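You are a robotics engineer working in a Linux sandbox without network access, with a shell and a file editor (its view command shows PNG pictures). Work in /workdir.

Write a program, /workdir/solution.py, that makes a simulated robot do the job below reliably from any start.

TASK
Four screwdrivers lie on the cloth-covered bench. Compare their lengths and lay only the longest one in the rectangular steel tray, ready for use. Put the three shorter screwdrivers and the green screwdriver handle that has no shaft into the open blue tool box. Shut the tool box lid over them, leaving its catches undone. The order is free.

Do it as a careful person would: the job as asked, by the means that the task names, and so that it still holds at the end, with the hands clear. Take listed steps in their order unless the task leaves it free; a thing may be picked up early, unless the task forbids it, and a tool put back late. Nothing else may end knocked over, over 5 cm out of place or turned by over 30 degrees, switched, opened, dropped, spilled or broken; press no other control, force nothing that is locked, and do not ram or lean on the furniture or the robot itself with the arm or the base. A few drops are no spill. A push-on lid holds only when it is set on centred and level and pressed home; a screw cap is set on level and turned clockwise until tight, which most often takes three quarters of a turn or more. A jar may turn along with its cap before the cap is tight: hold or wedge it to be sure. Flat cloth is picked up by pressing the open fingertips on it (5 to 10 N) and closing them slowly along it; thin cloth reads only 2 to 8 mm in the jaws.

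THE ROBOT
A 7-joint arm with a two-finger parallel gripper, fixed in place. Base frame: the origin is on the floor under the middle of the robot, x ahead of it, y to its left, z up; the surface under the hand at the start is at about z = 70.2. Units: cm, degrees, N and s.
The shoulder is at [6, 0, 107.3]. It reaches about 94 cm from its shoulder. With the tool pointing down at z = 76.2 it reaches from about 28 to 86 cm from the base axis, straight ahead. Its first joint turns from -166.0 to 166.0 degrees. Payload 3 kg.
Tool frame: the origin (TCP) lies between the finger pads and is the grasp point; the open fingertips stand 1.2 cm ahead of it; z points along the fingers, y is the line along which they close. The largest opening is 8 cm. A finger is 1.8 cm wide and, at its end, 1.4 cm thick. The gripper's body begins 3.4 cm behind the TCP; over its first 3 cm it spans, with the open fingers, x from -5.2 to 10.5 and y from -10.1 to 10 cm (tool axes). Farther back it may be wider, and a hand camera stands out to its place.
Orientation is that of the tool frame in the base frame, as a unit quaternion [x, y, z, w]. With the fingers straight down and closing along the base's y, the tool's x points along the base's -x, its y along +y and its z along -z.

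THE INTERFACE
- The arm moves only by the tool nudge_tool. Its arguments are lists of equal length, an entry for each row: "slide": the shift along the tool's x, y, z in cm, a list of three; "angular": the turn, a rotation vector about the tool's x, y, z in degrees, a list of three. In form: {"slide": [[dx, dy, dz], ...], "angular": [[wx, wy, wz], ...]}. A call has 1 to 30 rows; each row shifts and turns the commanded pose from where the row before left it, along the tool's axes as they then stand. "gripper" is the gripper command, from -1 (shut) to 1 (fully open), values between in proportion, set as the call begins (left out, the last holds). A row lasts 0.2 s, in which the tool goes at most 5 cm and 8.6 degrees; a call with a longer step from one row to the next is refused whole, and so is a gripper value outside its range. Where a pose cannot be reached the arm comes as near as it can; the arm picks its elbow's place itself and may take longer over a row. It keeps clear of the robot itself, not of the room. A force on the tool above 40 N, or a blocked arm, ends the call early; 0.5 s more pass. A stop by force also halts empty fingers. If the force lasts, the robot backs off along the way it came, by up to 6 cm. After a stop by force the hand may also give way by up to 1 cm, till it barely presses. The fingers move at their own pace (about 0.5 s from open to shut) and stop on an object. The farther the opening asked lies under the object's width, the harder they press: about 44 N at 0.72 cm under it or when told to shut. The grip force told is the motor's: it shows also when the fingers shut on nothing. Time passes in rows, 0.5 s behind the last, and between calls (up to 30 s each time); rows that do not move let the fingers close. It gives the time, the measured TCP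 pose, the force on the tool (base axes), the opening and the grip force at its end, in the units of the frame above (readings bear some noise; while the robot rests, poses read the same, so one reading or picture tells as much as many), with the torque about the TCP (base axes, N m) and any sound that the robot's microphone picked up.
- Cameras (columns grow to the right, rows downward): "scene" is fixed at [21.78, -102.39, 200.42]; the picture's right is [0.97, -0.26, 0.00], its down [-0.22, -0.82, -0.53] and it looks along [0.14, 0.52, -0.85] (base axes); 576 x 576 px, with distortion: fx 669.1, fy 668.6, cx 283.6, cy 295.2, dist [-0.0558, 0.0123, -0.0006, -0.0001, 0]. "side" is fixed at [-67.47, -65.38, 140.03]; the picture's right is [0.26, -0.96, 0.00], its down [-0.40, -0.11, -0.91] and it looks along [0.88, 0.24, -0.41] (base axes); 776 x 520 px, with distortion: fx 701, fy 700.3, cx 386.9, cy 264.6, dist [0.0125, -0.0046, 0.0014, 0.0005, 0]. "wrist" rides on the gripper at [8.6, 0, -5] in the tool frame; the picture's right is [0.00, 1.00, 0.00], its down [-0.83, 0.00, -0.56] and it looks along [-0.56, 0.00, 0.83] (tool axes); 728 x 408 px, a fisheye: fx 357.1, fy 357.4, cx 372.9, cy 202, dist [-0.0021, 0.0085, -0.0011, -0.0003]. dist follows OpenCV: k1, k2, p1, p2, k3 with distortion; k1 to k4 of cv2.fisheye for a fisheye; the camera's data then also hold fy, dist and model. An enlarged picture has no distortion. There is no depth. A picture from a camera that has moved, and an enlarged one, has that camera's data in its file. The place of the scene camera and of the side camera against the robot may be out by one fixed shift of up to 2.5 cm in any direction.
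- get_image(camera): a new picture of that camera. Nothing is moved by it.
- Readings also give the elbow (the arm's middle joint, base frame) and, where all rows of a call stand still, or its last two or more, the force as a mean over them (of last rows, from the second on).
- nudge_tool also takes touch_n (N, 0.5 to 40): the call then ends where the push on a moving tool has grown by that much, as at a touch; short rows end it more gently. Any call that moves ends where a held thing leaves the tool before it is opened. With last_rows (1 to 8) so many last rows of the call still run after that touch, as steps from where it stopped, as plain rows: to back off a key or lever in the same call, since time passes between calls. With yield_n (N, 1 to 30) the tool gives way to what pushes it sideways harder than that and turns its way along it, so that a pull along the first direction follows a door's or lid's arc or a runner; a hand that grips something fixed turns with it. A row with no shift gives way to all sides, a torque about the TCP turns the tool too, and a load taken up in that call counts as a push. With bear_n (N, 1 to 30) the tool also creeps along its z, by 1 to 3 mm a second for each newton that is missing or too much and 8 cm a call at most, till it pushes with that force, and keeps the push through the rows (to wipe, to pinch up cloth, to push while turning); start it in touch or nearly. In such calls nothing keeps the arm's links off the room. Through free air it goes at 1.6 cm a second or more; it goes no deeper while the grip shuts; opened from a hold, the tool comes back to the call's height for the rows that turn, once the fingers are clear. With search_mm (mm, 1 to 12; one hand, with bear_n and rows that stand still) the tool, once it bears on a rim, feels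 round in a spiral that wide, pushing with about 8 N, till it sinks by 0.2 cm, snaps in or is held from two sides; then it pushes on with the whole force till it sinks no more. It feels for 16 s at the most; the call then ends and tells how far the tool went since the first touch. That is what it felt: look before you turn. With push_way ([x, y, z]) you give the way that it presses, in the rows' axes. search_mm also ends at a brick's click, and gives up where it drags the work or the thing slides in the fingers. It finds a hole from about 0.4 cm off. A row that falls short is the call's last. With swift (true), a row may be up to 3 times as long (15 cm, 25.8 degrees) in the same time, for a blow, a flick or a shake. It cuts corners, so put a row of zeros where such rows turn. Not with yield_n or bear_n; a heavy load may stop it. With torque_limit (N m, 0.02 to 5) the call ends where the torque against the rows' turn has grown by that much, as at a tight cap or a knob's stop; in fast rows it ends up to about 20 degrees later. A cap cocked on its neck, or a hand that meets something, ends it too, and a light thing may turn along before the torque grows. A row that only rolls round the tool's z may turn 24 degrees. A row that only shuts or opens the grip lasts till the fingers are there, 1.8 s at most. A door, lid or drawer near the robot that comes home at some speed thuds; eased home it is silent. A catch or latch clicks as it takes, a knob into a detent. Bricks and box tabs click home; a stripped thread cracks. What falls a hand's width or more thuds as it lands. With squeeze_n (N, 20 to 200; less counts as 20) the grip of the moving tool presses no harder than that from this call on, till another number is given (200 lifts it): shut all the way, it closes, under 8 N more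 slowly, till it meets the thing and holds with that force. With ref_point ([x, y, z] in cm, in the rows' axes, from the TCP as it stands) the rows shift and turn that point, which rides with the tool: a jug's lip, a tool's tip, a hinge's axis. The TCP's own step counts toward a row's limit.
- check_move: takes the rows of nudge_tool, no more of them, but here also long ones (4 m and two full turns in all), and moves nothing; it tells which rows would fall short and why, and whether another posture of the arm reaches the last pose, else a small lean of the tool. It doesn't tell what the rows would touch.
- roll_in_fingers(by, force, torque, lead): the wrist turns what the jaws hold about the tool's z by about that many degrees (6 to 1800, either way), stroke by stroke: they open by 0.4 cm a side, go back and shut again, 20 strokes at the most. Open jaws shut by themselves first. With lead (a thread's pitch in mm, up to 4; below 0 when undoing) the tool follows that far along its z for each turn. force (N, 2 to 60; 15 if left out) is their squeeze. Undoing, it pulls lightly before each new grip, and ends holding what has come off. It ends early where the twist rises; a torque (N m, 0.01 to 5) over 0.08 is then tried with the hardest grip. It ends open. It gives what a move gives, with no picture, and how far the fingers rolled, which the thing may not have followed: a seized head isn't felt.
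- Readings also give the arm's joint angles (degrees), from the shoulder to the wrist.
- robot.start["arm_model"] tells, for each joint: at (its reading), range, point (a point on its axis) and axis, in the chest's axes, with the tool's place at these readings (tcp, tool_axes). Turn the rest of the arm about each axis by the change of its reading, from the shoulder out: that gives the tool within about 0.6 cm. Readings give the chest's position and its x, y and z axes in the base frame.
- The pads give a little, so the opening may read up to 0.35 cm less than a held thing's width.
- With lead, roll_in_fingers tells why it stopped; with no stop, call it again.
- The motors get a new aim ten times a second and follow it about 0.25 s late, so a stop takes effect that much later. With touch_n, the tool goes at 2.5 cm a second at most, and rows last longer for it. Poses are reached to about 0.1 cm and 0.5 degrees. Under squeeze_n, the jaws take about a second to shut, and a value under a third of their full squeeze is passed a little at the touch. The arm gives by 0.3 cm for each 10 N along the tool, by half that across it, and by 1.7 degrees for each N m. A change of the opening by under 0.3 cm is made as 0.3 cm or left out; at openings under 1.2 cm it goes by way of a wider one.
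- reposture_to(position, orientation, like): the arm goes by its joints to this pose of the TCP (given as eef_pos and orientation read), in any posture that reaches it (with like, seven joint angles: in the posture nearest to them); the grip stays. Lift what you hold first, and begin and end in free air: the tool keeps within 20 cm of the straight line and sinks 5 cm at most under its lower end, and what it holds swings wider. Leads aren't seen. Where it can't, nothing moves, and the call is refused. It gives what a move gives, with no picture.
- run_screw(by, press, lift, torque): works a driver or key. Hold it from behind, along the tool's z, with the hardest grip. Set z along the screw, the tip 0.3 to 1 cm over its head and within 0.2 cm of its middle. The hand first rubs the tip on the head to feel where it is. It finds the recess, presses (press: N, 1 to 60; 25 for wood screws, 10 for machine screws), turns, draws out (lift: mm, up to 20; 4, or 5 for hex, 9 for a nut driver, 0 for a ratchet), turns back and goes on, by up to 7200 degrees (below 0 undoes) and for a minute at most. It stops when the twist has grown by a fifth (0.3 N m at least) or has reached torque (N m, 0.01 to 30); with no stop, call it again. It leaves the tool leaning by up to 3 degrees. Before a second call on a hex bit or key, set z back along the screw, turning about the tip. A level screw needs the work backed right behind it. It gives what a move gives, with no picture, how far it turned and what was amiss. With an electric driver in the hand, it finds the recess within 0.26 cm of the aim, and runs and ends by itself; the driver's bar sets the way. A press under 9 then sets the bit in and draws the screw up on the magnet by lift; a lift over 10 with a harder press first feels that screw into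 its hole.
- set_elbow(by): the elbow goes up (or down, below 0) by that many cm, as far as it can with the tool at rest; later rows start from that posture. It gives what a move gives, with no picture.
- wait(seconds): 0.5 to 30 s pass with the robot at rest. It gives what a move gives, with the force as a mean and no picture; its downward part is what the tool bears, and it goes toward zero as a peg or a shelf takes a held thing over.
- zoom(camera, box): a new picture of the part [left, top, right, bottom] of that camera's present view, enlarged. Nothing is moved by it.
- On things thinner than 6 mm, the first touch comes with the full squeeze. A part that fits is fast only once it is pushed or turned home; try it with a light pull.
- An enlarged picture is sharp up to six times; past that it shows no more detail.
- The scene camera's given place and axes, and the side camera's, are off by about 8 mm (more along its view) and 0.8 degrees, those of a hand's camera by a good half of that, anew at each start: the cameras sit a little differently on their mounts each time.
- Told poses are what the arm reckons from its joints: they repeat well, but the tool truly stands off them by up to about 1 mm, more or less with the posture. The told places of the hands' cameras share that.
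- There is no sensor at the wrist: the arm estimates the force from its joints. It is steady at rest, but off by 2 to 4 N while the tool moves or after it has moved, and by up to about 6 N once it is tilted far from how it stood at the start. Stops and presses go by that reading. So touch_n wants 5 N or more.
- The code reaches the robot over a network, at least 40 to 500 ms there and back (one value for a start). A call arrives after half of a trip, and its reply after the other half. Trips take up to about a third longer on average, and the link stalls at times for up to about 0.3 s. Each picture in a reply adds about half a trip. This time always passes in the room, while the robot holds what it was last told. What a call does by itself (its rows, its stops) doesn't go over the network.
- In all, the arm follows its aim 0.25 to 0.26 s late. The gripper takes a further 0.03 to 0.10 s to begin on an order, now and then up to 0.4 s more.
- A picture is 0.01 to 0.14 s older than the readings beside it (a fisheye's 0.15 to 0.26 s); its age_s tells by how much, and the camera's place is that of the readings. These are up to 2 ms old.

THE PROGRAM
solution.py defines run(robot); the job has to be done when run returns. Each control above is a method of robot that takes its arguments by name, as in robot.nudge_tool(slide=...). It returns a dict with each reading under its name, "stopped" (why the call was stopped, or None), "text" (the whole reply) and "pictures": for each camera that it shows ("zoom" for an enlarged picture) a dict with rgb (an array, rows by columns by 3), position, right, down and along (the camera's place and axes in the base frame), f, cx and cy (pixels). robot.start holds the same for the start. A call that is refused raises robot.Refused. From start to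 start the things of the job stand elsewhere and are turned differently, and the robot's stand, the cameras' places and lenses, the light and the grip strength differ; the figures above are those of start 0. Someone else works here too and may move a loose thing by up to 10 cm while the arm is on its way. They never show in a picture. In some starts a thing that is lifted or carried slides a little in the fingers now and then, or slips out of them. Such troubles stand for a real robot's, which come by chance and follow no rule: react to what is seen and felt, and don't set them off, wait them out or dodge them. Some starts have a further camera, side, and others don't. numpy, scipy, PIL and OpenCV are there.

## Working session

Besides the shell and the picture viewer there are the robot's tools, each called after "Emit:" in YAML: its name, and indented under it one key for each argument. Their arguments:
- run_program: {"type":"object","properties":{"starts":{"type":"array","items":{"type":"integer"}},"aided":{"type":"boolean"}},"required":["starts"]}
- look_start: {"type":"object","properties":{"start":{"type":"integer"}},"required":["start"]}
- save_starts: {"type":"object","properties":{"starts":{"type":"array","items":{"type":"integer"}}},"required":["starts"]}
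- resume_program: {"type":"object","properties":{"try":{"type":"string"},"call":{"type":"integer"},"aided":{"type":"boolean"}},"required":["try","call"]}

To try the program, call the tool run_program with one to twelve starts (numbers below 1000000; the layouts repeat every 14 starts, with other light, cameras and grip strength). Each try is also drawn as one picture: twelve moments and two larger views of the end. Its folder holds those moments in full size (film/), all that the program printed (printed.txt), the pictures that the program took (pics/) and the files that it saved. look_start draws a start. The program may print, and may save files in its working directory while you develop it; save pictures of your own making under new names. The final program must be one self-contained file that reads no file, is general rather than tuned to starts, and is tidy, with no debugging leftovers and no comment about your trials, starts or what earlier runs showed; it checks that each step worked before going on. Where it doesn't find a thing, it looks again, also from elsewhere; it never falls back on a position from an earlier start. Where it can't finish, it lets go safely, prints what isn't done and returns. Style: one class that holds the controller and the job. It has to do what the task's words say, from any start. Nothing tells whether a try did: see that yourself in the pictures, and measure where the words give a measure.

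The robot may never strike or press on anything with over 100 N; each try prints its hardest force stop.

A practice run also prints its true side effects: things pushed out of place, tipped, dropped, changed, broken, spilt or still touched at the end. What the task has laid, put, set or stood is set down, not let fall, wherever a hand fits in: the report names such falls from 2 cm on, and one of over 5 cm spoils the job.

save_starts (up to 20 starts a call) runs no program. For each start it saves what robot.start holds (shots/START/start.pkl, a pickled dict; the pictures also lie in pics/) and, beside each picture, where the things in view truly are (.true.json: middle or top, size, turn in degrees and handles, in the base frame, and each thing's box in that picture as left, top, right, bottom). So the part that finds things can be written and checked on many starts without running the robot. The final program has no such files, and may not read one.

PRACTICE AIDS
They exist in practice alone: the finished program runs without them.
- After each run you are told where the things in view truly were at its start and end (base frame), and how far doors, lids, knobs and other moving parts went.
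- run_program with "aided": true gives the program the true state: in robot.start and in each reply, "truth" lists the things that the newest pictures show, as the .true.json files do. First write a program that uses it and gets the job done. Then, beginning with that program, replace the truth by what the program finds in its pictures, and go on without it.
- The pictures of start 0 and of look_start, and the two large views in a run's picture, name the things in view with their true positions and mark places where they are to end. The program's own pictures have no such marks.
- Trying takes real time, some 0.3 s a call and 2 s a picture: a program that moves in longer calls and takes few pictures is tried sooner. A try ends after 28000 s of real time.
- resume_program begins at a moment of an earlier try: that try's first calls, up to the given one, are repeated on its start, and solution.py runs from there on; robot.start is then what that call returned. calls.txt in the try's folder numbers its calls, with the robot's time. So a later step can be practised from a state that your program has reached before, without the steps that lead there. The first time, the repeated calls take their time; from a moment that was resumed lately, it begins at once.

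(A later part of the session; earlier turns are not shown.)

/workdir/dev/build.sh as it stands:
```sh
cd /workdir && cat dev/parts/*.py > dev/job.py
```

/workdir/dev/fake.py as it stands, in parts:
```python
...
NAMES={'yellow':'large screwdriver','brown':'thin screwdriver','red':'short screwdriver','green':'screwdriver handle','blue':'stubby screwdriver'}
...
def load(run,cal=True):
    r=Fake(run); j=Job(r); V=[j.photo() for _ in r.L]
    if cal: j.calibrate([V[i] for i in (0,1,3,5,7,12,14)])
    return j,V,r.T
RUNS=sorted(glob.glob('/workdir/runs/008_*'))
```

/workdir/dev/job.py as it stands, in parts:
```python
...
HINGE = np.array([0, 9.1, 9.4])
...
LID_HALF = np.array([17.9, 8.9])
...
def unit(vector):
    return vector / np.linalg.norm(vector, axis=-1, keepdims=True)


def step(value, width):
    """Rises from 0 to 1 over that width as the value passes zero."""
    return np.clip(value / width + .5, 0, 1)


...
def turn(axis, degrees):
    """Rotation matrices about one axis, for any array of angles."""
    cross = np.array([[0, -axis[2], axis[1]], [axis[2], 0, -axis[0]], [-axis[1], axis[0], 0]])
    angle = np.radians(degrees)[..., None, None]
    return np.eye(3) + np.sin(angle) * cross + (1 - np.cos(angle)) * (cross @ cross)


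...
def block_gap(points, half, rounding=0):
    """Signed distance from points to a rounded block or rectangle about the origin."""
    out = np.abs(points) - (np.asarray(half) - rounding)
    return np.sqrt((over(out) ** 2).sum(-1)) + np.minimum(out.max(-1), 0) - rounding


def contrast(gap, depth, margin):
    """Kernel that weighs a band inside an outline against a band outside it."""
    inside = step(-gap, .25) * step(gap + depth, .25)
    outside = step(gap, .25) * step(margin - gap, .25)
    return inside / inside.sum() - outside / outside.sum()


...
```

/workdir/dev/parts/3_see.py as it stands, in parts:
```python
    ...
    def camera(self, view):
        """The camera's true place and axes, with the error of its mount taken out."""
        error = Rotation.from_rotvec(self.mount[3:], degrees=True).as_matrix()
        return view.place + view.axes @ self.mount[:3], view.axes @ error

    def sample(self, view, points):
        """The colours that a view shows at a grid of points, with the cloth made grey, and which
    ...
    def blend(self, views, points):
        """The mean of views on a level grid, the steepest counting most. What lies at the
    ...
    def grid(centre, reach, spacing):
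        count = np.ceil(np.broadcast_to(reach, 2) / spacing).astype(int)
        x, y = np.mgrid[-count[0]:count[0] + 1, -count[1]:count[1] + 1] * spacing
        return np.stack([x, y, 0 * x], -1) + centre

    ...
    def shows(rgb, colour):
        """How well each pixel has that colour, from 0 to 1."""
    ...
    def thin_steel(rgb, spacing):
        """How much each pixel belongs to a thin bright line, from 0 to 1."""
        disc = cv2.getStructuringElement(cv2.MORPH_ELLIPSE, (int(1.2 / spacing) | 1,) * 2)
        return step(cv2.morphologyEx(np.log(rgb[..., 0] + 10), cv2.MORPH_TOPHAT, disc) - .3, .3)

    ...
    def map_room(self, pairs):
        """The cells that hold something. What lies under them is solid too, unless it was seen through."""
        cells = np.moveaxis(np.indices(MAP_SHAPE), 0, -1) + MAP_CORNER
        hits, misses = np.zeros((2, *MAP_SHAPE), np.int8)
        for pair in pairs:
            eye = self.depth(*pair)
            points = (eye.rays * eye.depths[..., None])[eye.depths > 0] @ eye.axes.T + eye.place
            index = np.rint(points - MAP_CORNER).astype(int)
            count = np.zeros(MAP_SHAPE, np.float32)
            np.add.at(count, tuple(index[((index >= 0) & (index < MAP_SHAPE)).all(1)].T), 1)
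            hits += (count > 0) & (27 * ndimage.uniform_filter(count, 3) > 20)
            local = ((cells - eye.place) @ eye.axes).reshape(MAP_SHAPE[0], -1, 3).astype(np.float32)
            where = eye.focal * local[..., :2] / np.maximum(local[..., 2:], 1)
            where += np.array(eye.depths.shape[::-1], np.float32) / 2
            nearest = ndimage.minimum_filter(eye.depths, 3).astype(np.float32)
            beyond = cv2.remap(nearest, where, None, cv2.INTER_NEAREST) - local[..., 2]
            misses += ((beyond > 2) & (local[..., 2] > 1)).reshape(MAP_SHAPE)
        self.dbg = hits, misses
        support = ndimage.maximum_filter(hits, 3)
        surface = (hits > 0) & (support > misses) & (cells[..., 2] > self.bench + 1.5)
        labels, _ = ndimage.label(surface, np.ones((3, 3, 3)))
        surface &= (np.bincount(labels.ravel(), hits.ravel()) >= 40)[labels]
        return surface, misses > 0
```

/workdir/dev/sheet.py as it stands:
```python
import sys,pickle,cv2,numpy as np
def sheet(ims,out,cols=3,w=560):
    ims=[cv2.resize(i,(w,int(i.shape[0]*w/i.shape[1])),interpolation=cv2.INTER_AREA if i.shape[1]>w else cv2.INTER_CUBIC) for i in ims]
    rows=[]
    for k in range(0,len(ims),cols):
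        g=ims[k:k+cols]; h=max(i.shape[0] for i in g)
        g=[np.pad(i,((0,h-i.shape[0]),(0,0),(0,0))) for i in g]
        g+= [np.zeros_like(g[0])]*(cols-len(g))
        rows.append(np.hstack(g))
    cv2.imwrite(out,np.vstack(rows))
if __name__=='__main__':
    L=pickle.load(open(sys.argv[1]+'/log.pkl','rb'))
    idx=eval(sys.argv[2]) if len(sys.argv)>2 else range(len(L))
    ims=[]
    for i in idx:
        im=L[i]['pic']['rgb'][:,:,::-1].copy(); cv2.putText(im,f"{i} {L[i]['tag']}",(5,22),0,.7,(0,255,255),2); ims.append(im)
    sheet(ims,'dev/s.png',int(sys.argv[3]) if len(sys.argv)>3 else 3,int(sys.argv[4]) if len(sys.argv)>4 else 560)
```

View /workdir/dev/s.png

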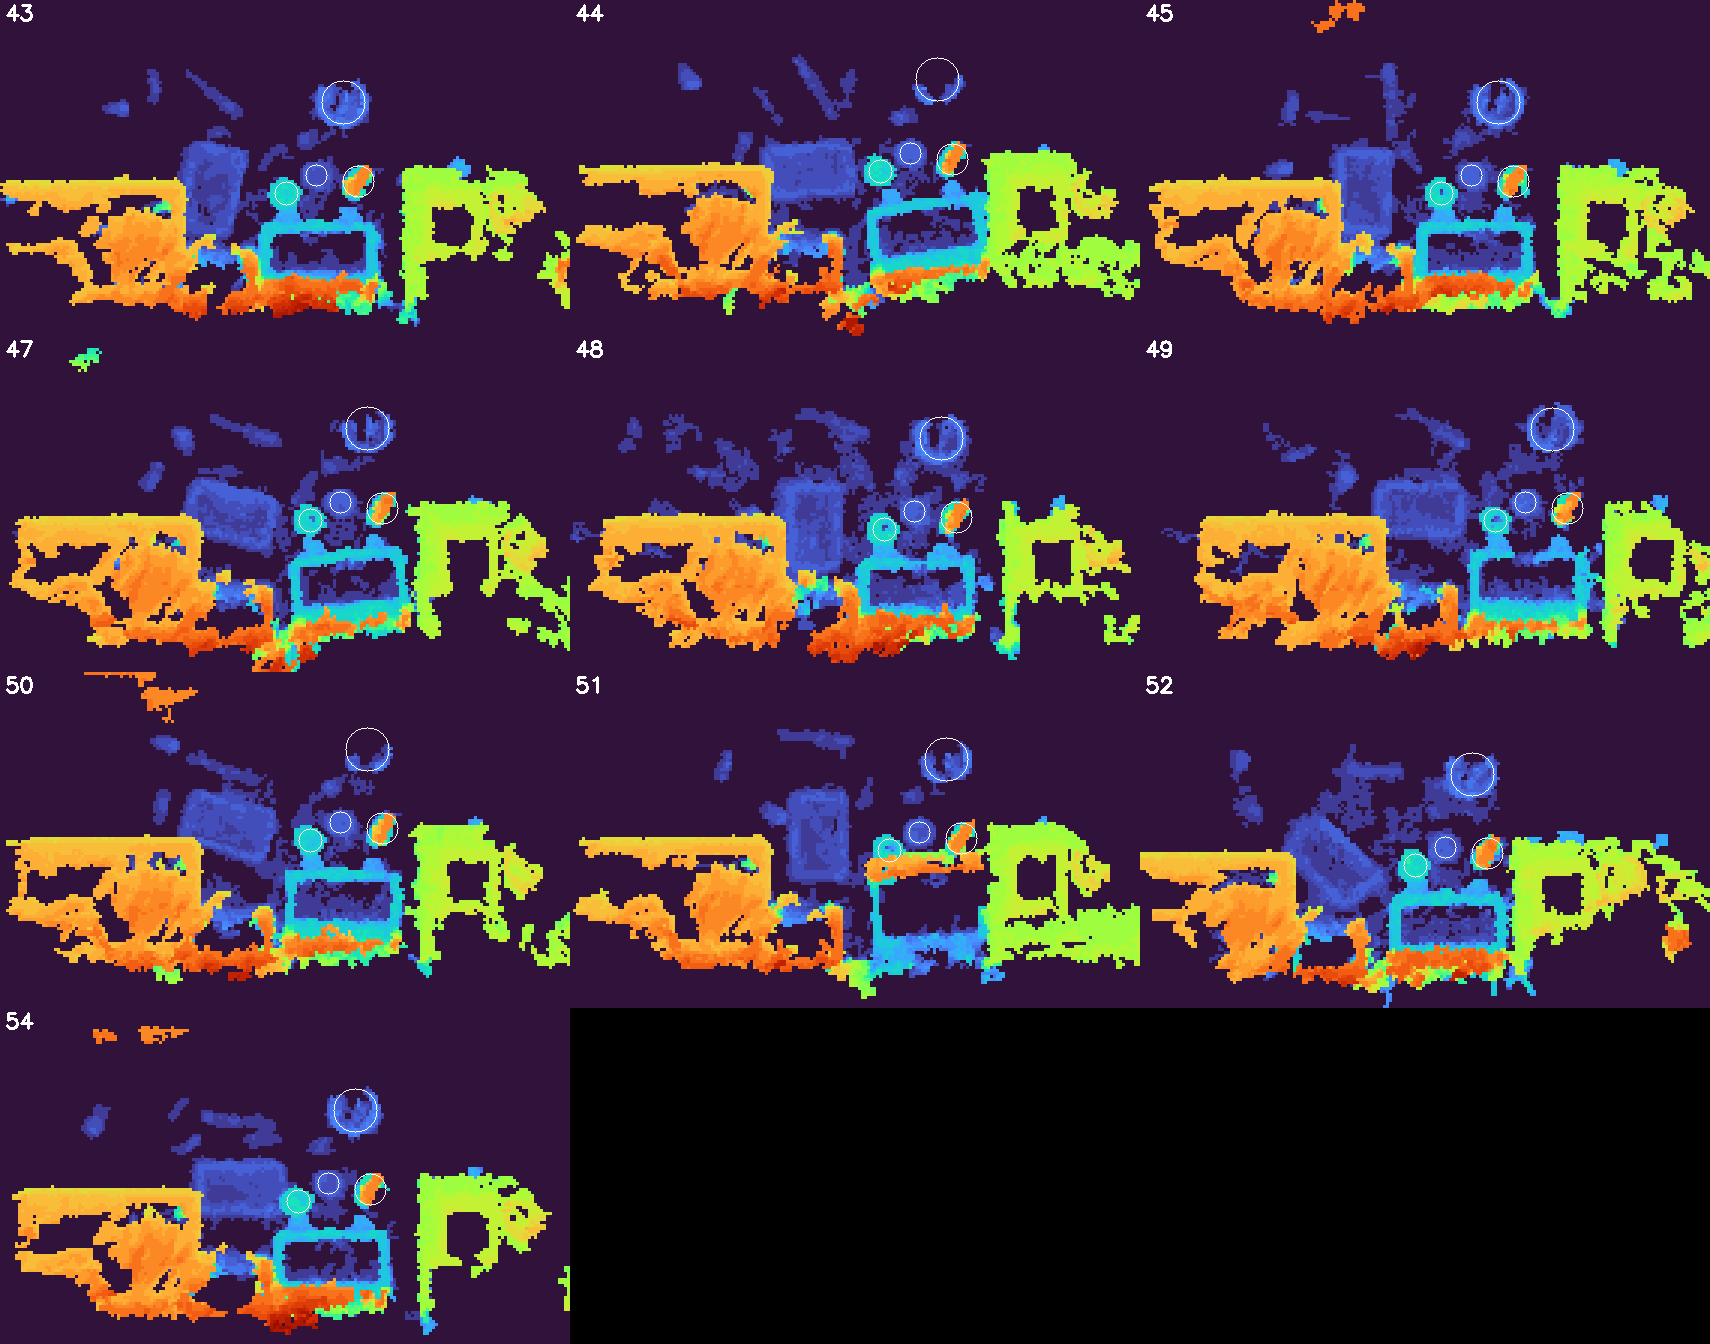

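```bash
cd /workdir && python3 - <<'E'
p='dev/parts/3_see.py'; s=open(p).read()
a=s.index("        self.dbg = hits, misses")
s=s[:a]+'''        surface = (hits > 0) & (ndimage.maximum_filter(hits, 3) > misses) & (cells[..., 2] > self.bench + 2.3)
        labels, _ = ndimage.label(surface, np.ones((3, 3, 3)))
        surface &= (np.bincount(labels.ravel(), hits.ravel() - 1) >= 25)[labels]
        self.surface, self.seen_through = surface, misses > 0

'''
open(p,'w').write(s)
E
cat > dev/parts/4_find.py <<'E'
    # ---- Finding things ----

    def match(self, views, centre, reach, size, evidence, kernels, yaws):
        """The best (score, place, yaw) of a pattern on a level plane: coarsely, then finely.
        evidence turns a picture into maps, and kernels gives the pattern's weights for each."""
        for spacing in (.25, .08):
            local = self.grid(0, size, spacing)
            points = self.grid(centre, np.add(reach, size), spacing)
            rgb, seen = self.blend(views, points)
            maps = [np.where(seen, layer, np.float32(.3)) for layer in evidence(rgb, spacing)]
            best = (-np.inf,)
            for yaw in yaws:
                weights = kernels((local @ turn(Z, yaw))[..., :2])
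                score = sum(cv2.matchTemplate(layer, kernel.astype(np.float32), cv2.TM_CCORR)
                            for layer, kernel in zip(maps, weights))
                if score.max() > best[0]:
                    peak = np.array(np.unravel_index(score.argmax(), score.shape)) + len(local) // 2
                    best = score.max(), points[tuple(peak)], yaw
            centre, reach, yaws = best[1], .8, best[2] + np.arange(-5., 5.1)
        return best

    def find_tool(self, tool, views, centre, reach, yaws=range(0, 360, 6)):
        """Look for a tool's handle about a point, and take its place if it's there."""
        middle = tool.handle / 2

        def evidence(rgb, spacing):
            return [self.shows(rgb, tool.colour), self.thin_steel(rgb, spacing)][:1 + tool.shaft]

        def kernels(local):
            bands = np.min([block_gap(local - [(a + b) / 2 - middle, 0], [(b - a) / 2, .9 * tool.radius], .5)
                            for a, b in tool.bands], axis=0)
            shaft = [contrast(block_gap(local - [side * (middle + 1.9), 0], [1.4, .2]), 1, .8)
                     for side in (1, -1)]
            return contrast(bands, 9, .9), .4 * shaft[0] - .15 * shaft[1]

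        height = self.support(centre) + tool.rise
        score, place, yaw = self.match(views, np.append(centre[:2], height), reach, middle + 4.5,
                                       evidence, kernels, yaws)
        self.dbg = score, place, yaw
        if score < .45:
            return False
        tool.butt, tool.yaw = place - middle * turn(Z, yaw)[:, 0], yaw
        return True

    def measure(self, tool, views):
        """The length from the butt to where the line of bright steel ends."""
        spacing = .1
        local = self.grid(np.array([tool.handle + 10, 0, 0]), (10, 2), spacing)
        steel = self.thin_steel(self.blend(views, local @ turn(Z, tool.yaw).T + tool.butt)[0], spacing)
        along = np.arange(len(steel))
        lines = [ndimage.map_coordinates(steel, [along, steel.shape[1] // 2 + offset + slope * along], order=1)
                 for offset in (-1, 0, 1) for slope in np.linspace(-.03, .03, 13)]
        return tool.handle + spacing * np.cumsum(np.array(lines) - .45, axis=1).max(0).argmax()

    def find_tray(self, views, centre, reach):
        """Look for the tray's bright rim about a point, and take its place if it's there."""
        tray = self.tray
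        score, place, yaw = self.match(
            views, np.append(centre[:2], self.bench + tray.rim), reach, 17,
            lambda rgb, _: [step(np.log((rgb[..., 0] + 10) / 55) - .5, .6)],
            lambda local: [contrast(block_gap(local, tray.outer, 2.3), .7, .9)], range(0, 180, 4))
        self.dbg = score, place, yaw
        if score < .45:
            return False
        tray.place, tray.yaw = place - tray.rim * Z, yaw
        return True

    def lid_frame(self, place, yaw, angle):
        return place + turn(Z, yaw) @ HINGE, turn(Z, yaw) @ turn(-X, angle)

    def blue_outline(self, view, centre):
        """The edge of the largest blue patch, on a plane through the centre that faces the camera."""
        place = self.camera(view)[0]
        ahead = unit(centre - place)
        right = unit(np.cross(ahead, Z))
        axes = np.array([right, np.cross(ahead, right), ahead]).T
        local = self.grid(np.linalg.norm(centre - place) * Z, 30, .15)
        rgb, seen = self.sample(view, local @ axes.T + place)
        blue = seen & (self.shows(cv2.GaussianBlur(rgb, (0, 0), .8), 'blue') > .5)
        patches = cv2.findContours(blue.astype(np.uint8), cv2.RETR_EXTERNAL, cv2.CHAIN_APPROX_NONE)[0]
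        edge = max(patches, key=cv2.contourArea, default=None)
        if edge is None or cv2.contourArea(edge) < 5000:
            return None
        columns, rows = edge[::5, 0].T
        points = local[rows, columns][ndimage.minimum_filter(seen, 7, mode='constant')[rows, columns]]
        return (place, axes, points) if len(points) > 40 else None

    def fit_box(self, views, centre, guesses):
        """Fit the box's (x, y, yaw, lid angle) to the blue lid's outline. None if it doesn't fit."""
        outlines = [outline for view in views if (outline := self.blue_outline(view, centre))]
        corners = np.array([(*(side * (LID_HALF - inset - cut) - [0, 9]), height)
                            for height, inset in LID_LAYERS for cut in ([0, .6], [.6, 0])
                            for side in np.array([[1, 1], [1, -1], [-1, 1], [-1, -1]])])

        def misfit(pose):
            hinge, lid_axes = self.lid_frame(np.append(pose[:2], self.bench), *pose[2:])
            gaps = []
            for place, axes, points in outlines:
                shadow = (corners @ lid_axes.T + hinge - place) @ axes
                shadow = shadow[:, :2] * points[0, 2] / np.maximum(shadow[:, 2:], 1)
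                hull = shadow[cv2.convexHull(shadow.astype(np.float32), returnPoints=False)[:, 0]]
                normals = unit(np.roll(hull, -1, 0) - hull)[:, ::-1] * [1, -1]
                gaps.append((points[:, :2] @ normals.T - (hull * normals).sum(1)).max(1))
            return np.concatenate(gaps)

        if not outlines:
            return None
        fits = [least_squares(misfit, guess, loss='soft_l1', f_scale=.5, max_nfev=30) for guess in guesses]
        fits = [least_squares(misfit, fit.x, loss='cauchy', f_scale=.2, max_nfev=30) for fit in fits]
        fits = [fit for fit in fits if -10 < fit.x[3] < 115]
        self.dbg = sorted([(round(f.cost, 1), f.x.round(1).tolist(), round(np.median(np.abs(f.fun)), 2)) for f in fits]), len(outlines)
        best = min(fits, key=lambda fit: fit.cost, default=None)
        return best.x if best and np.median(np.abs(best.fun)) < .4 else None

    def find_box(self, views, centre, reach):
        """Look for the open box about a point, and take its place if it's there."""
        points = self.grid(np.append(centre[:2], self.bench + 18), reach, 1)
        blue = ndimage.gaussian_filter(self.shows(self.blend(views, points)[0], 'blue'), 8, mode='constant')
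        centre = points[np.unravel_index(blue.argmax(), blue.shape)]
        pose = self.fit_box(views, centre, [(*(centre - 12 * turn(Z, yaw)[:, 1])[:2], yaw, 98)
                                            for yaw in range(0, 360, 30)])
        if pose is not None:
            self.box.place, self.box.yaw, self.box.lid = np.append(pose[:2], self.bench), *pose[2:]
        return pose is not None

    def support(self, point):
        """The height of what a tool at this point lies on."""
        for holder in (self.tray, self.box):
            if holder.place is not None and self.margin(holder, point) > 0:
                return self.bench + holder.floor
        return self.bench

    @staticmethod
    def margin(holder, points):
        """How far inside the rim of the tray or the box points lie."""
        return -block_gap(((points - holder.place) @ turn(Z, holder.yaw))[..., :2], holder.outer)

E
cat > dev/t_find.py <<'E'
from fake import *
wrap=lambda a,m=360:(a+m/2)%m-m/2
for run in RUNS:
    j,V,T=load(run); S=V[:18]; C=np.array([50,-30,70.2]); t=time.time()
    ok=j.find_box(S,np.array([60,-20,0]),(50,70)); b=T['toolbox']; l=T['tool box lid']
    print(run[-2:],'box',ok and ((j.box.place-b['top'])[:2].round(2),round(wrap(j.box.yaw-b['yaw']),1),round(j.box.lid-l['now'],1)),j.dbg[1],j.dbg[0][0],[d for d in j.dbg[0] if d[0]>j.dbg[0][0][0]+1][:1],round(time.time()-t,1)); t=time.time()
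    ok=j.find_tray(S,C,(28,55)); b=T['tool tray']; print('   tray',ok,round(j.dbg[0],2),(j.dbg[1]-b['top'])[:2].round(2),wrap(j.dbg[2]-b['yaw'],180),round(time.time()-t,1))
    for tool in j.tools:
        t=time.time(); ok=j.find_tool(tool,S,np.array([42,-32,0]),(30,56)); b=T[NAMES[tool.colour]]; e=turn(Z,b['yaw']); butt=np.array(b['centre'])-e[:,0]*b['size'][0]/2
        d=(j.dbg[1]-butt)@e-[tool.handle/2,0,0]
        print('  ',tool.colour,ok,round(j.dbg[0],2),d.round(2),wrap(j.dbg[2]-b['yaw'],360 if tool.shaft else 180),ok and round(j.measure(tool,S)-b['size'][0],1),round(time.time()-t,1))
E
python3 dev/t_find.py
```

```text
43 box (array([-0.14, -0.14]), np.float64(-0.2), np.float64(0.9)) 6 (np.float64(10.4), [83.9, -4.1, -90.2, 93.5], np.float64(0.14)) [(np.float64(13.9), [106.3, -4.1, 89.8, 90.8], np.float64(0.14))] 1.8
   tray True 0.8 [-0.03 -0.07] 0.0 2.8
   yellow True 1.03 [ 0.04 -0.04 -0.05] 0.0 -0.1 2.0
   brown True 1.14 [ 0.14 -0.07  0.  ] 0.0 0.0 1.9
   red True 1.17 [0.09 0.05 0.  ] -1.0 -0.3 1.8
   green True 0.74 [ 0.08  0.12 -0.05] -1.0 0.0 1.5
   blue True 0.61 [ 0.67 -0.15  0.05] 2.0 -4.2 1.3
44 box (array([-0.12, -0.07]), np.float64(0.0), np.float64(0.7)) 8 (np.float64(7.3), [76.5, 8.5, -82.0, 105.7], np.float64(0.09)) [(np.float64(15.7), [98.7, 11.6, 97.7, 88.6], np.float64(0.2))] 1.7
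   tray True 0.79 [-0.02 -0.15] 0.0 2.3
   yellow True 1.09 [ 0.03 -0.03 -0.05] 0.0 0.1 1.9
   brown True 0.97 [0.17 0.12 0.  ] 0.0 0.0 1.8
   red True 1.1 [-0.05 -0.1   0.  ] 1.0 -0.3 1.6
   green True 0.86 [ 0.24 -0.04 -0.05] -1.0 0.0 1.4
   blue True 0.99 [0.43 0.23 0.05] -8.0 -1.1 1.4
45 box (array([-0.08,  0.03]), np.float64(-0.0), np.float64(0.1)) 6 (np.float64(9.5), [83.9, 1.1, -90.0, 92.7], np.float64(0.14)) [(np.float64(13.1), [106.3, 1.1, 90.0, 90.7], np.float64(0.13))] 1.5
   tray True 0.76 [-0.07  0.03] 0.0 2.6
   yellow True 1.13 [ 0.05  0.   -0.05] 0.0 0.1 2.1
   brown True 1.08 [-0.19  0.13  0.  ] -1.0 0.3 1.7
   red True 1.11 [ 0.05 -0.08  0.  ] 0.0 -0.3 1.9
   green True 0.82 [ 0.13 -0.01 -0.05] 0.0 0.0 1.8
   blue True 0.67 [0.72 0.03 0.05] -1.0 -4.1 1.6
47 box (array([0.05, 0.01]), np.float64(-0.2), np.float64(0.0)) 5 (np.float64(5.5), [81.9, 5.8, -83.2, 105.0], np.float64(0.1)) [(np.float64(11.2), [104.2, 8.4, 96.7, 90.3], np.float64(0.14))] 1.7
   tray True 0.79 [-0.03 -0.12] 0.0 3.0
   yellow True 1.09 [ 0.12  0.04 -0.05] -1.0 0.2 2.5
   brown True 1.13 [0.02 0.01 0.  ] 0.0 0.2 1.8
   red True 1.03 [-0.18 -0.06  0.  ] 0.0 0.1 1.9
   green True 0.87 [ 0.14  0.05 -0.05] -1.0 0.0 1.5
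   blue True 0.99 [-0.11 -0.06  0.05] 1.0 -1.4 1.5
48 box (array([-0.19, -0.12]), np.float64(-0.1), np.float64(0.7)) 6 (np.float64(9.5), [83.8, 5.2, -90.1, 93.3], np.float64(0.14)) [(np.float64(13.0), [106.2, 5.2, 89.8, 90.5], np.float64(0.14))] 1.6
   tray True 0.76 [-0.05 -0.18] 0.0 2.7
   yellow True 1.11 [-0.03  0.01 -0.05] 0.0 0.2 2.5
   brown True 1.06 [-0.28  0.09  0.  ] -1.0 0.3 1.8
   red True 1.13 [0.22 0.09 0.  ] 0.0 -0.3 1.8
   green True 0.85 [ 0.07 -0.04 -0.05] 0.0 0.0 1.8
   blue True 0.77 [ 0.57 -0.12  0.05] -1.0 -3.3 1.6
49 box (array([-0.05, -0.11]), np.float64(0.1), np.float64(0.3)) 5 (np.float64(5.3), [81.1, 18.9, -89.9, 105.3], np.float64(0.1)) [(np.float64(11.7), [99.4, 18.9, 90.0, 53.1], np.float64(0.18))] 1.6
   tray True 0.78 [-0.03 -0.1 ] 0.0 2.7
   yellow True 1.14 [ 0.05 -0.13 -0.05] 0.0 0.0 2.0
   brown True 1.17 [-0.02  0.11  0.  ] 0.0 0.2 1.7
   red True 1.07 [-0.03 -0.02  0.  ] 0.0 -0.3 1.7
   green True 0.84 [ 0.18  0.01 -0.05] -1.0 0.0 1.9
   blue True 0.97 [ 0.2  -0.07  0.05] 2.0 -2.1 1.4
50 box (array([ 0.12, -0.14]), np.float64(-0.1), np.float64(-0.6)) 8 (np.float64(8.6), [75.8, 3.9, -90.1, 104.4], np.float64(0.11)) [(np.float64(16.6), [98.2, 3.9, 89.9, 88.0], np.float64(0.21))] 1.7
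   tray True 0.79 [-0.02 -0.07] 0.0 2.6
   yellow True 1.07 [ 0.03  0.04 -0.05] 0.0 0.2 2.2
   brown True 1.14 [0.01 0.   0.  ] 0.0 0.2 1.9
   red True 1.07 [-0.13 -0.07  0.  ] 0.0 0.0 1.6
   green True 0.85 [ 0.18 -0.01 -0.05] 0.0 0.0 1.7
   blue True 1.01 [ 0.3  -0.03  0.05] -1.0 -2.0 1.4Traceback (most recent call last):
  File "/workdir/dev/t_find.py", line 5, in <module>
    ok=j.find_box(S,np.array([60,-20,0]),(50,70)); b=T['toolbox']; l=T['tool box lid']
                                                     ~^^^^^^^^^^^
KeyError: 'toolbox'
```

```bash
cd /workdir && cat > dev/t_find.py <<'E'
from fake import *
wrap=lambda a,m=360:(a+m/2)%m-m/2
f=lambda *a:print(*[np.round(x,2).tolist() if isinstance(x,(float,np.floating,np.ndarray)) else x for x in a])
for run in RUNS[int(sys.argv[1]):]:
    j,V,T=load(run); S=V[:18]; C=np.array([50,-30,70.2])
    l=T['tool box lid']; back=np.cross(l['axis'],Z); top=np.array(l['pivot'])-9.1*back; yaw=np.degrees(np.arctan2(back[1],back[0]))-90
    ok=j.find_box(S,np.array([60,-20,0]),(50,70))
    f(run[-2:],'box',ok,(j.box.place-top)[:2],wrap(j.box.yaw-yaw),j.box.lid-l['now'],j.dbg[0][0][0],[d for d in j.dbg[0] if d[0]>j.dbg[0][0][0]+1][0][0])
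    ok=j.find_tray(S,C,(28,55)); b=T['tool tray']; f('   tray',ok,j.dbg[0],(j.dbg[1]-b['top'])[:2],wrap(j.dbg[2]-b['yaw'],180))
    for tool in j.tools:
        b=T[NAMES[tool.colour]]; e=turn(Z,b['yaw']); butt=np.array(b['centre'])-e[:,0]*b['size'][0]/2
        out=[]
        def rep():
            d=(j.dbg[1]-butt)@e-[tool.handle/2,0,0]; out.extend(['|',j.dbg[0],d[:2],int(wrap(j.dbg[2]-b['yaw'],360 if tool.shaft else 180))])
        j.find_tool(tool,S,np.array([42,-32,0]),(30,56)); rep()
        j.find_tool(tool,[V[22+['red','yellow','brown','green','blue'].index(tool.colour)]],butt,12); rep()
        # hide the tool: best false match
        bl=j.blend
        def blend(views,P):
            rgb,seen=bl(views,P); m=block_gap(((P-b['centre'])@e)[...,:2],[b['size'][0]/2+1.5,3.5])<0; rgb[m]=45; return rgb,seen
        j.blend=blend; j.find_tool(tool,S,np.array([42,-32,0]),(30,56)); out+=['| false',j.dbg[0],j.dbg[1][:2].round()]; del j.blend
        f('  ',tool.colour,*out)
E
python3 dev/t_find.py 0
```

```text
43 box True [-0.14, -0.14] -0.16 0.91 10.4 13.9
   tray True 0.800000011920929 [-0.03, -0.07] 0.0
   yellow | 1.0299999713897705 [0.04, -0.04] 0 | 1.090000033378601 [-0.05, 0.01] 0 | false 0.3199999928474426 [49.0, -18.0]
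   brown | 1.1399999856948853 [0.14, -0.07] 0 | 1.100000023841858 [0.19, -0.01] 0 | false 0.7200000286102295 [34.0, -13.0]
   red | 1.1699999570846558 [0.09, 0.05] -1 | 1.1699999570846558 [0.13, 0.11] -1 | false 0.7400000095367432 [44.0, 2.0]
   green | 0.7400000095367432 [0.08, 0.12] -1 | 0.7699999809265137 [0.23, -0.08] 0 | false 0.05999999865889549 [46.0, -40.0]
   blue | 0.6100000143051147 [0.67, -0.15] 2 | 0.7400000095367432 [0.52, -0.08] -7 | false 0.36000001430511475 [44.0, -43.0]
44 box True [-0.11, 0.01] -0.05 0.67 7.3 15.7
   tray True 0.7900000214576721 [-0.02, -0.15] 0.0
   yellow | 1.090000033378601 [0.03, -0.03] 0 | 1.100000023841858 [-0.04, -0.06] 0 | false 0.3400000035762787 [26.0, -17.0]
   brown | 0.9700000286102295 [0.17, 0.12] 0 | 1.090000033378601 [0.06, 0.14] 0 | false 0.7900000214576721 [27.0, -5.0]
   red | 1.100000023841858 [-0.05, -0.1] 1 | 1.1699999570846558 [0.11, -0.03] 0 | false 0.75 [37.0, 9.0]
   green | 0.8600000143051147 [0.24, -0.04] -1 | 0.8299999833106995 [0.25, -0.03] -1 | false 0.10999999940395355 [32.0, 17.0]
   blue | 0.9900000095367432 [0.43, 0.23] -8 | 1.090000033378601 [0.12, 0.19] -7 | false 0.3499999940395355 [34.0, -44.0]
45 box True [-0.08, 0.03] -0.04 0.06 9.5 13.1
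   tray True 0.7599999904632568 [-0.07, 0.03] 0.0
   yellow | 1.1299999952316284 [0.05, 0.0] 0 | 1.090000033378601 [0.08, 0.0] 0 | false 0.33000001311302185 [48.0, -22.0]
   brown | 1.0800000429153442 [-0.19, 0.13] -1 | 1.059999942779541 [-0.16, 0.06] -1 | false 0.8700000047683716 [36.0, -27.0]
   red | 1.1100000143051147 [0.05, -0.08] 0 | 1.1699999570846558 [0.08, -0.05] 0 | false 0.75 [44.0, 7.0]
   green | 0.8199999928474426 [0.13, -0.01] 0 | 0.7599999904632568 [0.28, 0.01] 0 | false 0.03999999910593033 [58.0, -53.0]
   blue | 0.6700000166893005 [0.72, 0.03] -1 | 0.8500000238418579 [0.43, 0.21] -4 | false 0.3499999940395355 [38.0, -46.0]
47 box True [0.06, 0.0] -0.11 0.02 5.5 11.2
   tray True 0.7900000214576721 [-0.03, -0.12] 0.0
   yellow | 1.090000033378601 [0.12, 0.04] -1 | 1.100000023841858 [-0.07, 0.1] 0 | false 0.3199999928474426 [54.0, -11.0]
   brown | 1.1299999952316284 [0.02, 0.01] 0 | 1.1200000047683716 [0.08, 0.12] 0 | false 0.7200000286102295 [34.0, -6.0]
   red | 1.0299999713897705 [-0.18, -0.06] 0 | 1.1799999475479126 [-0.09, -0.08] 0 | false 0.7599999904632568 [41.0, 10.0]
   green | 0.8700000047683716 [0.14, 0.05] -1 | 0.800000011920929 [0.02, 0.03] -1 | false 0.07000000029802322 [37.0, 18.0]
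   blue | 0.9900000095367432 [-0.11, -0.06] 1 | 0.9200000166893005 [0.08, -0.22] 3 | false 0.3400000035762787 [44.0, -40.0]
48 box True [-0.19, -0.12] -0.14 0.71 9.5 13.0
   tray True 0.7599999904632568 [-0.05, -0.18] 0.0
   yellow | 1.1100000143051147 [-0.03, 0.01] 0 | 1.100000023841858 [-0.12, 0.09] 0 | false 0.3100000023841858 [37.0, -21.0]
   brown | 1.059999942779541 [-0.28, 0.09] -1 | 1.0199999809265137 [-0.18, 0.11] -1 | false 0.7699999809265137 [34.0, -4.0]
   red | 1.1299999952316284 [0.22, 0.09] 0 | 1.190000057220459 [0.06, 0.13] -1 | false 0.75 [44.0, 11.0]
   green | 0.8500000238418579 [0.07, -0.04] 0 | 0.800000011920929 [-0.12, -0.05] 0 | false 0.07000000029802322 [11.0, -0.0]
   blue | 0.7699999809265137 [0.57, -0.12] -1 | 0.8999999761581421 [0.5, 0.05] -1 | false 0.3499999940395355 [37.0, -33.0]
49 box True [-0.05, -0.11] 0.1 0.33 5.3 11.7
   tray True 0.7799999713897705 [-0.03, -0.1] 0.0
   yellow | 1.1399999856948853 [0.05, -0.13] 0 | 1.149999976158142 [-0.07, -0.05] 0 | false 0.3400000035762787 [47.0, -4.0]
   brown | 1.1699999570846558 [-0.02, 0.11] 0 | 1.1200000047683716 [0.09, 0.01] 0 | false 0.8999999761581421 [34.0, 9.0]
   red | 1.0700000524520874 [-0.03, -0.02] 0 | 1.149999976158142 [-0.02, -0.0] -1 | false 0.7200000286102295 [42.0, 22.0]
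   green | 0.8399999737739563 [0.18, 0.01] -1 | 0.800000011920929 [0.08, -0.02] 0 | false 0.07000000029802322 [59.0, -84.0]
   blue | 0.9700000286102295 [0.2, -0.07] 2 | 0.9399999976158142 [0.33, -0.01] 1 | false 0.36000001430511475 [27.0, -16.0]
50 box True [0.12, -0.14] -0.12 -0.61 8.6 16.6
   tray True 0.7900000214576721 [-0.02, -0.07] 0.0
   yellow | 1.0700000524520874 [0.03, 0.04] 0 | 1.1399999856948853 [0.01, 0.13] 0 | false 0.3100000023841858 [35.0, -3.0]
   brown | 1.1399999856948853 [0.01, 0.0] 0 | 1.1399999856948853 [0.09, -0.11] 0 | false 0.7300000190734863 [26.0, -5.0]
   red | 1.0700000524520874 [-0.13, -0.07] 0 | 1.1799999475479126 [-0.13, -0.07] -1 | false 0.7599999904632568 [36.0, 10.0]
   green | 0.8500000238418579 [0.18, -0.01] 0 | 0.8299999833106995 [0.31, -0.06] 0 | false 0.12999999523162842 [31.0, 18.0]
   blue | 1.0099999904632568 [0.3, -0.03] -1 | 1.0199999809265137 [0.22, 0.09] -3 | false 0.3499999940395355 [30.0, -41.0]
51 box True [-0.01, -0.21] -0.26 -0.34 23.8 29.9
   tray True 0.7799999713897705 [-0.08, -0.13] -1.0
   yellow | 1.090000033378601 [0.07, -0.05] 0 | 1.090000033378601 [0.02, 0.06] -1 | false 0.33000001311302185 [25.0, -57.0]
   brown | 1.059999942779541 [0.06, 0.11] 0 | 1.090000033378601 [-0.04, 0.04] 0 | false 0.7599999904632568 [29.0, -2.0]
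   red | 1.1399999856948853 [0.05, 0.14] 0 | 1.1100000143051147 [0.09, 0.03] 0 | false 0.7699999809265137 [39.0, 12.0]
   green | 0.7599999904632568 [0.01, 0.16] 1 | 0.7900000214576721 [0.29, -0.07] 0 | false 0.11999999731779099 [21.0, 9.0]
   blue | 1.149999976158142 [0.12, -0.18] -5 | 1.100000023841858 [0.17, -0.0] -5 | false 0.33000001311302185 [32.0, -32.0]
52 box True [0.02, -0.06] 0.2 0.51 8.7 12.9
   tray True 0.8100000023841858 [0.01, -0.09] 0.0
   yellow | 1.0499999523162842 [-0.03, -0.03] 0 | 1.159999966621399 [0.0, -0.0] 0 | false 0.33000001311302185 [46.0, -27.0]
   brown | 1.1100000143051147 [0.21, -0.14] 0 | 1.1100000143051147 [0.28, -0.06] 0 | false 0.8399999737739563 [36.0, -17.0]
   red | 1.190000057220459 [0.15, 0.0] -1 | 1.159999966621399 [0.08, -0.05] 0 | false 0.7599999904632568 [44.0, -2.0]
   green | 0.7799999713897705 [0.22, 0.19] 1 | 0.7599999904632568 [0.12, 0.22] 0 | false 0.05000000074505806 [54.0, -3.0]
   blue | 1.0299999713897705 [0.04, -0.19] 5 | 0.9700000286102295 [0.27, -0.26] 4 | false 0.33000001311302185 [49.0, -27.0]
54 box True [-0.09, -0.02] -0.2 1.11 8.4 12.2
   tray True 0.7799999713897705 [-0.07, -0.16] 0.0
   yellow | 1.0499999523162842 [0.07, 0.02] -1 | 1.059999942779541 [-0.04, -0.1] 0 | false 0.33000001311302185 [30.0, -72.0]
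   brown | 1.1100000143051147 [-0.12, 0.04] 0 | 1.1299999952316284 [-0.17, 0.06] 0 | false 0.75 [38.0, -23.0]
   red | 1.0700000524520874 [-0.07, 0.0] 1 | 1.159999966621399 [-0.09, -0.08] 1 | false 0.7300000190734863 [44.0, 5.0]
   green | 0.8399999737739563 [0.3, 0.0] 0 | 0.8100000023841858 [0.47, 0.03] 0 | false 0.07999999821186066 [11.0, -0.0]
   blue | 0.7400000095367432 [-0.3, 0.54] -10 | 0.75 [-0.51, 0.46] -8 | false 0.3499999940395355 [31.0, -50.0]
```

```bash
cd /workdir && python3 - <<'E'
p='dev/parts/4_find.py'; s=open(p).read()
a=s.index("            shaft = [contrast("); b=s.index("        height = self.support(centre)")
s=s[:a]+'''            beyond = step(-block_gap(np.abs(local) - [middle + 1.9, 0], [1.3, .9 * tool.radius]), .25)
            shaft, behind = (contrast(block_gap(local - [side * (middle + 1.9), 0], [1.4, .2]), 1, .8)
                             for side in (1, -1))
            return contrast(bands, 9, .9) - .6 * beyond / beyond.sum(), .4 * shaft - .15 * behind

'''+s[b:]
open(p,'w').write(s)
p='dev/parts/3_see.py'; s=open(p).read()
s=s.replace("int(1.2 / spacing) | 1","int(1 / spacing) | 1")
open(p,'w').write(s)
p='dev/t_find.py'; s=open(p).read()
s=s.replace("np.round(x,2).tolist()","np.round(np.float64(x),2).tolist()")
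s=s.replace("    for tool in j.tools:\n","    for tool in [t for t in j.tools if t.colour in sys.argv[2]]:\n")
s=s.replace("    ok=j.find_box(","    if 0: ok=j.find_box(").replace("    f(run[-2:],'box'","    if 0: f(run[-2:],'box'").replace("    ok=j.find_tray(","    if 0: ok=j.find_tray(")
open(p,'w').write(s)
E
python3 dev/t_find.py 0 "brown red blue" | sort -s -k1,1
```

```text
   blue | 0.57 [0.67, -0.15] 2 | 0.72 [0.52, -0.08] -7 | false 0.32 [44.0, -43.0]
   blue | 0.99 [0.43, 0.23] -8 | 1.09 [0.12, 0.19] -7 | false 0.34 [34.0, -44.0]
   blue | 0.6 [0.66, 0.13] -3 | 0.85 [0.41, 0.13] -3 | false 0.34 [38.0, -46.0]
   blue | 0.99 [-0.11, -0.06] 1 | 0.93 [0.1, -0.14] 2 | false 0.34 [44.0, -40.0]
   blue | 0.74 [0.49, -0.09] -2 | 0.91 [0.47, -0.03] 0 | false 0.34 [37.0, -33.0]
   blue | 0.96 [0.2, -0.07] 2 | 0.95 [0.33, -0.01] 1 | false 0.36 [27.0, -16.0]
   blue | 1.01 [0.3, -0.03] -1 | 1.03 [0.22, 0.09] -3 | false 0.35 [30.0, -41.0]
   blue | 1.14 [0.17, -0.08] -4 | 1.1 [0.17, -0.0] -5 | false 0.33 [32.0, -32.0]
   blue | 1.03 [0.04, -0.19] 6 | 0.98 [0.2, -0.28] 5 | false 0.33 [49.0, -27.0]
   blue | 0.73 [-0.29, 0.36] -8 | 0.74 [-0.51, 0.46] -8 | false 0.27 [31.0, -50.0]
   brown | 1.1 [0.14, -0.07] 0 | 1.1 [0.19, -0.01] 0 | false 0.54 [32.0, -12.0]
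   brown | 0.93 [0.05, 0.11] 0 | 1.03 [0.06, 0.14] 0 | false 0.58 [46.0, -76.0]
   brown | 1.04 [-0.27, 0.12] -1 | 1.02 [-0.16, 0.06] -1 | false 0.75 [36.0, -27.0]
   brown | 1.09 [0.02, 0.01] 0 | 1.04 [0.08, 0.12] 0 | false 0.53 [51.0, -76.0]
   brown | 0.99 [-0.28, 0.09] -1 | 0.97 [-0.18, 0.11] -1 | false 0.54 [51.0, -72.0]
   brown | 1.08 [-0.02, 0.11] 0 | 1.03 [0.09, 0.01] 0 | false 0.69 [34.0, 9.0]
   brown | 1.1 [0.01, 0.0] 0 | 1.06 [-0.02, -0.09] 0 | false 0.53 [46.0, -76.0]
   brown | 1.01 [-0.11, 0.16] 0 | 1.01 [-0.04, 0.04] 0 | false 0.59 [32.0, -3.0]
   brown | 1.08 [0.14, -0.1] 0 | 1.04 [0.27, -0.05] 0 | false 0.49 [37.0, -17.0]
   brown | 1.09 [-0.12, 0.04] 0 | 1.1 [-0.23, 0.01] 0 | false 0.65 [38.0, -23.0]
   red | 1.16 [0.09, 0.05] -1 | 1.16 [0.15, 0.11] -1 | false 0.52 [44.0, -1.0]
   red | 1.11 [-0.13, -0.12] 1 | 1.17 [0.11, -0.03] 0 | false 0.58 [37.0, 9.0]
   red | 1.11 [0.05, -0.08] 0 | 1.17 [0.08, -0.05] 0 | false 0.56 [44.0, 6.0]
   red | 1.03 [-0.18, -0.06] 0 | 1.18 [-0.09, -0.08] 0 | false 0.57 [41.0, 9.0]
   red | 1.13 [0.22, 0.09] 0 | 1.19 [0.04, 0.05] 0 | false 0.56 [44.0, 10.0]
   red | 1.08 [-0.03, -0.02] 0 | 1.17 [-0.02, -0.0] -1 | false 0.58 [41.0, 24.0]
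   red | 1.07 [-0.13, -0.07] 0 | 1.19 [-0.13, -0.07] -1 | false 0.58 [36.0, 9.0]
   red | 1.12 [0.07, 0.06] 0 | 1.11 [0.09, 0.03] 0 | false 0.59 [39.0, 12.0]
   red | 1.2 [0.15, 0.0] -1 | 1.16 [0.08, -0.05] 0 | false 0.58 [44.0, -3.0]
   red | 1.07 [-0.07, 0.0] 1 | 1.17 [-0.09, -0.08] 1 | false 0.54 [44.0, 5.0]
```

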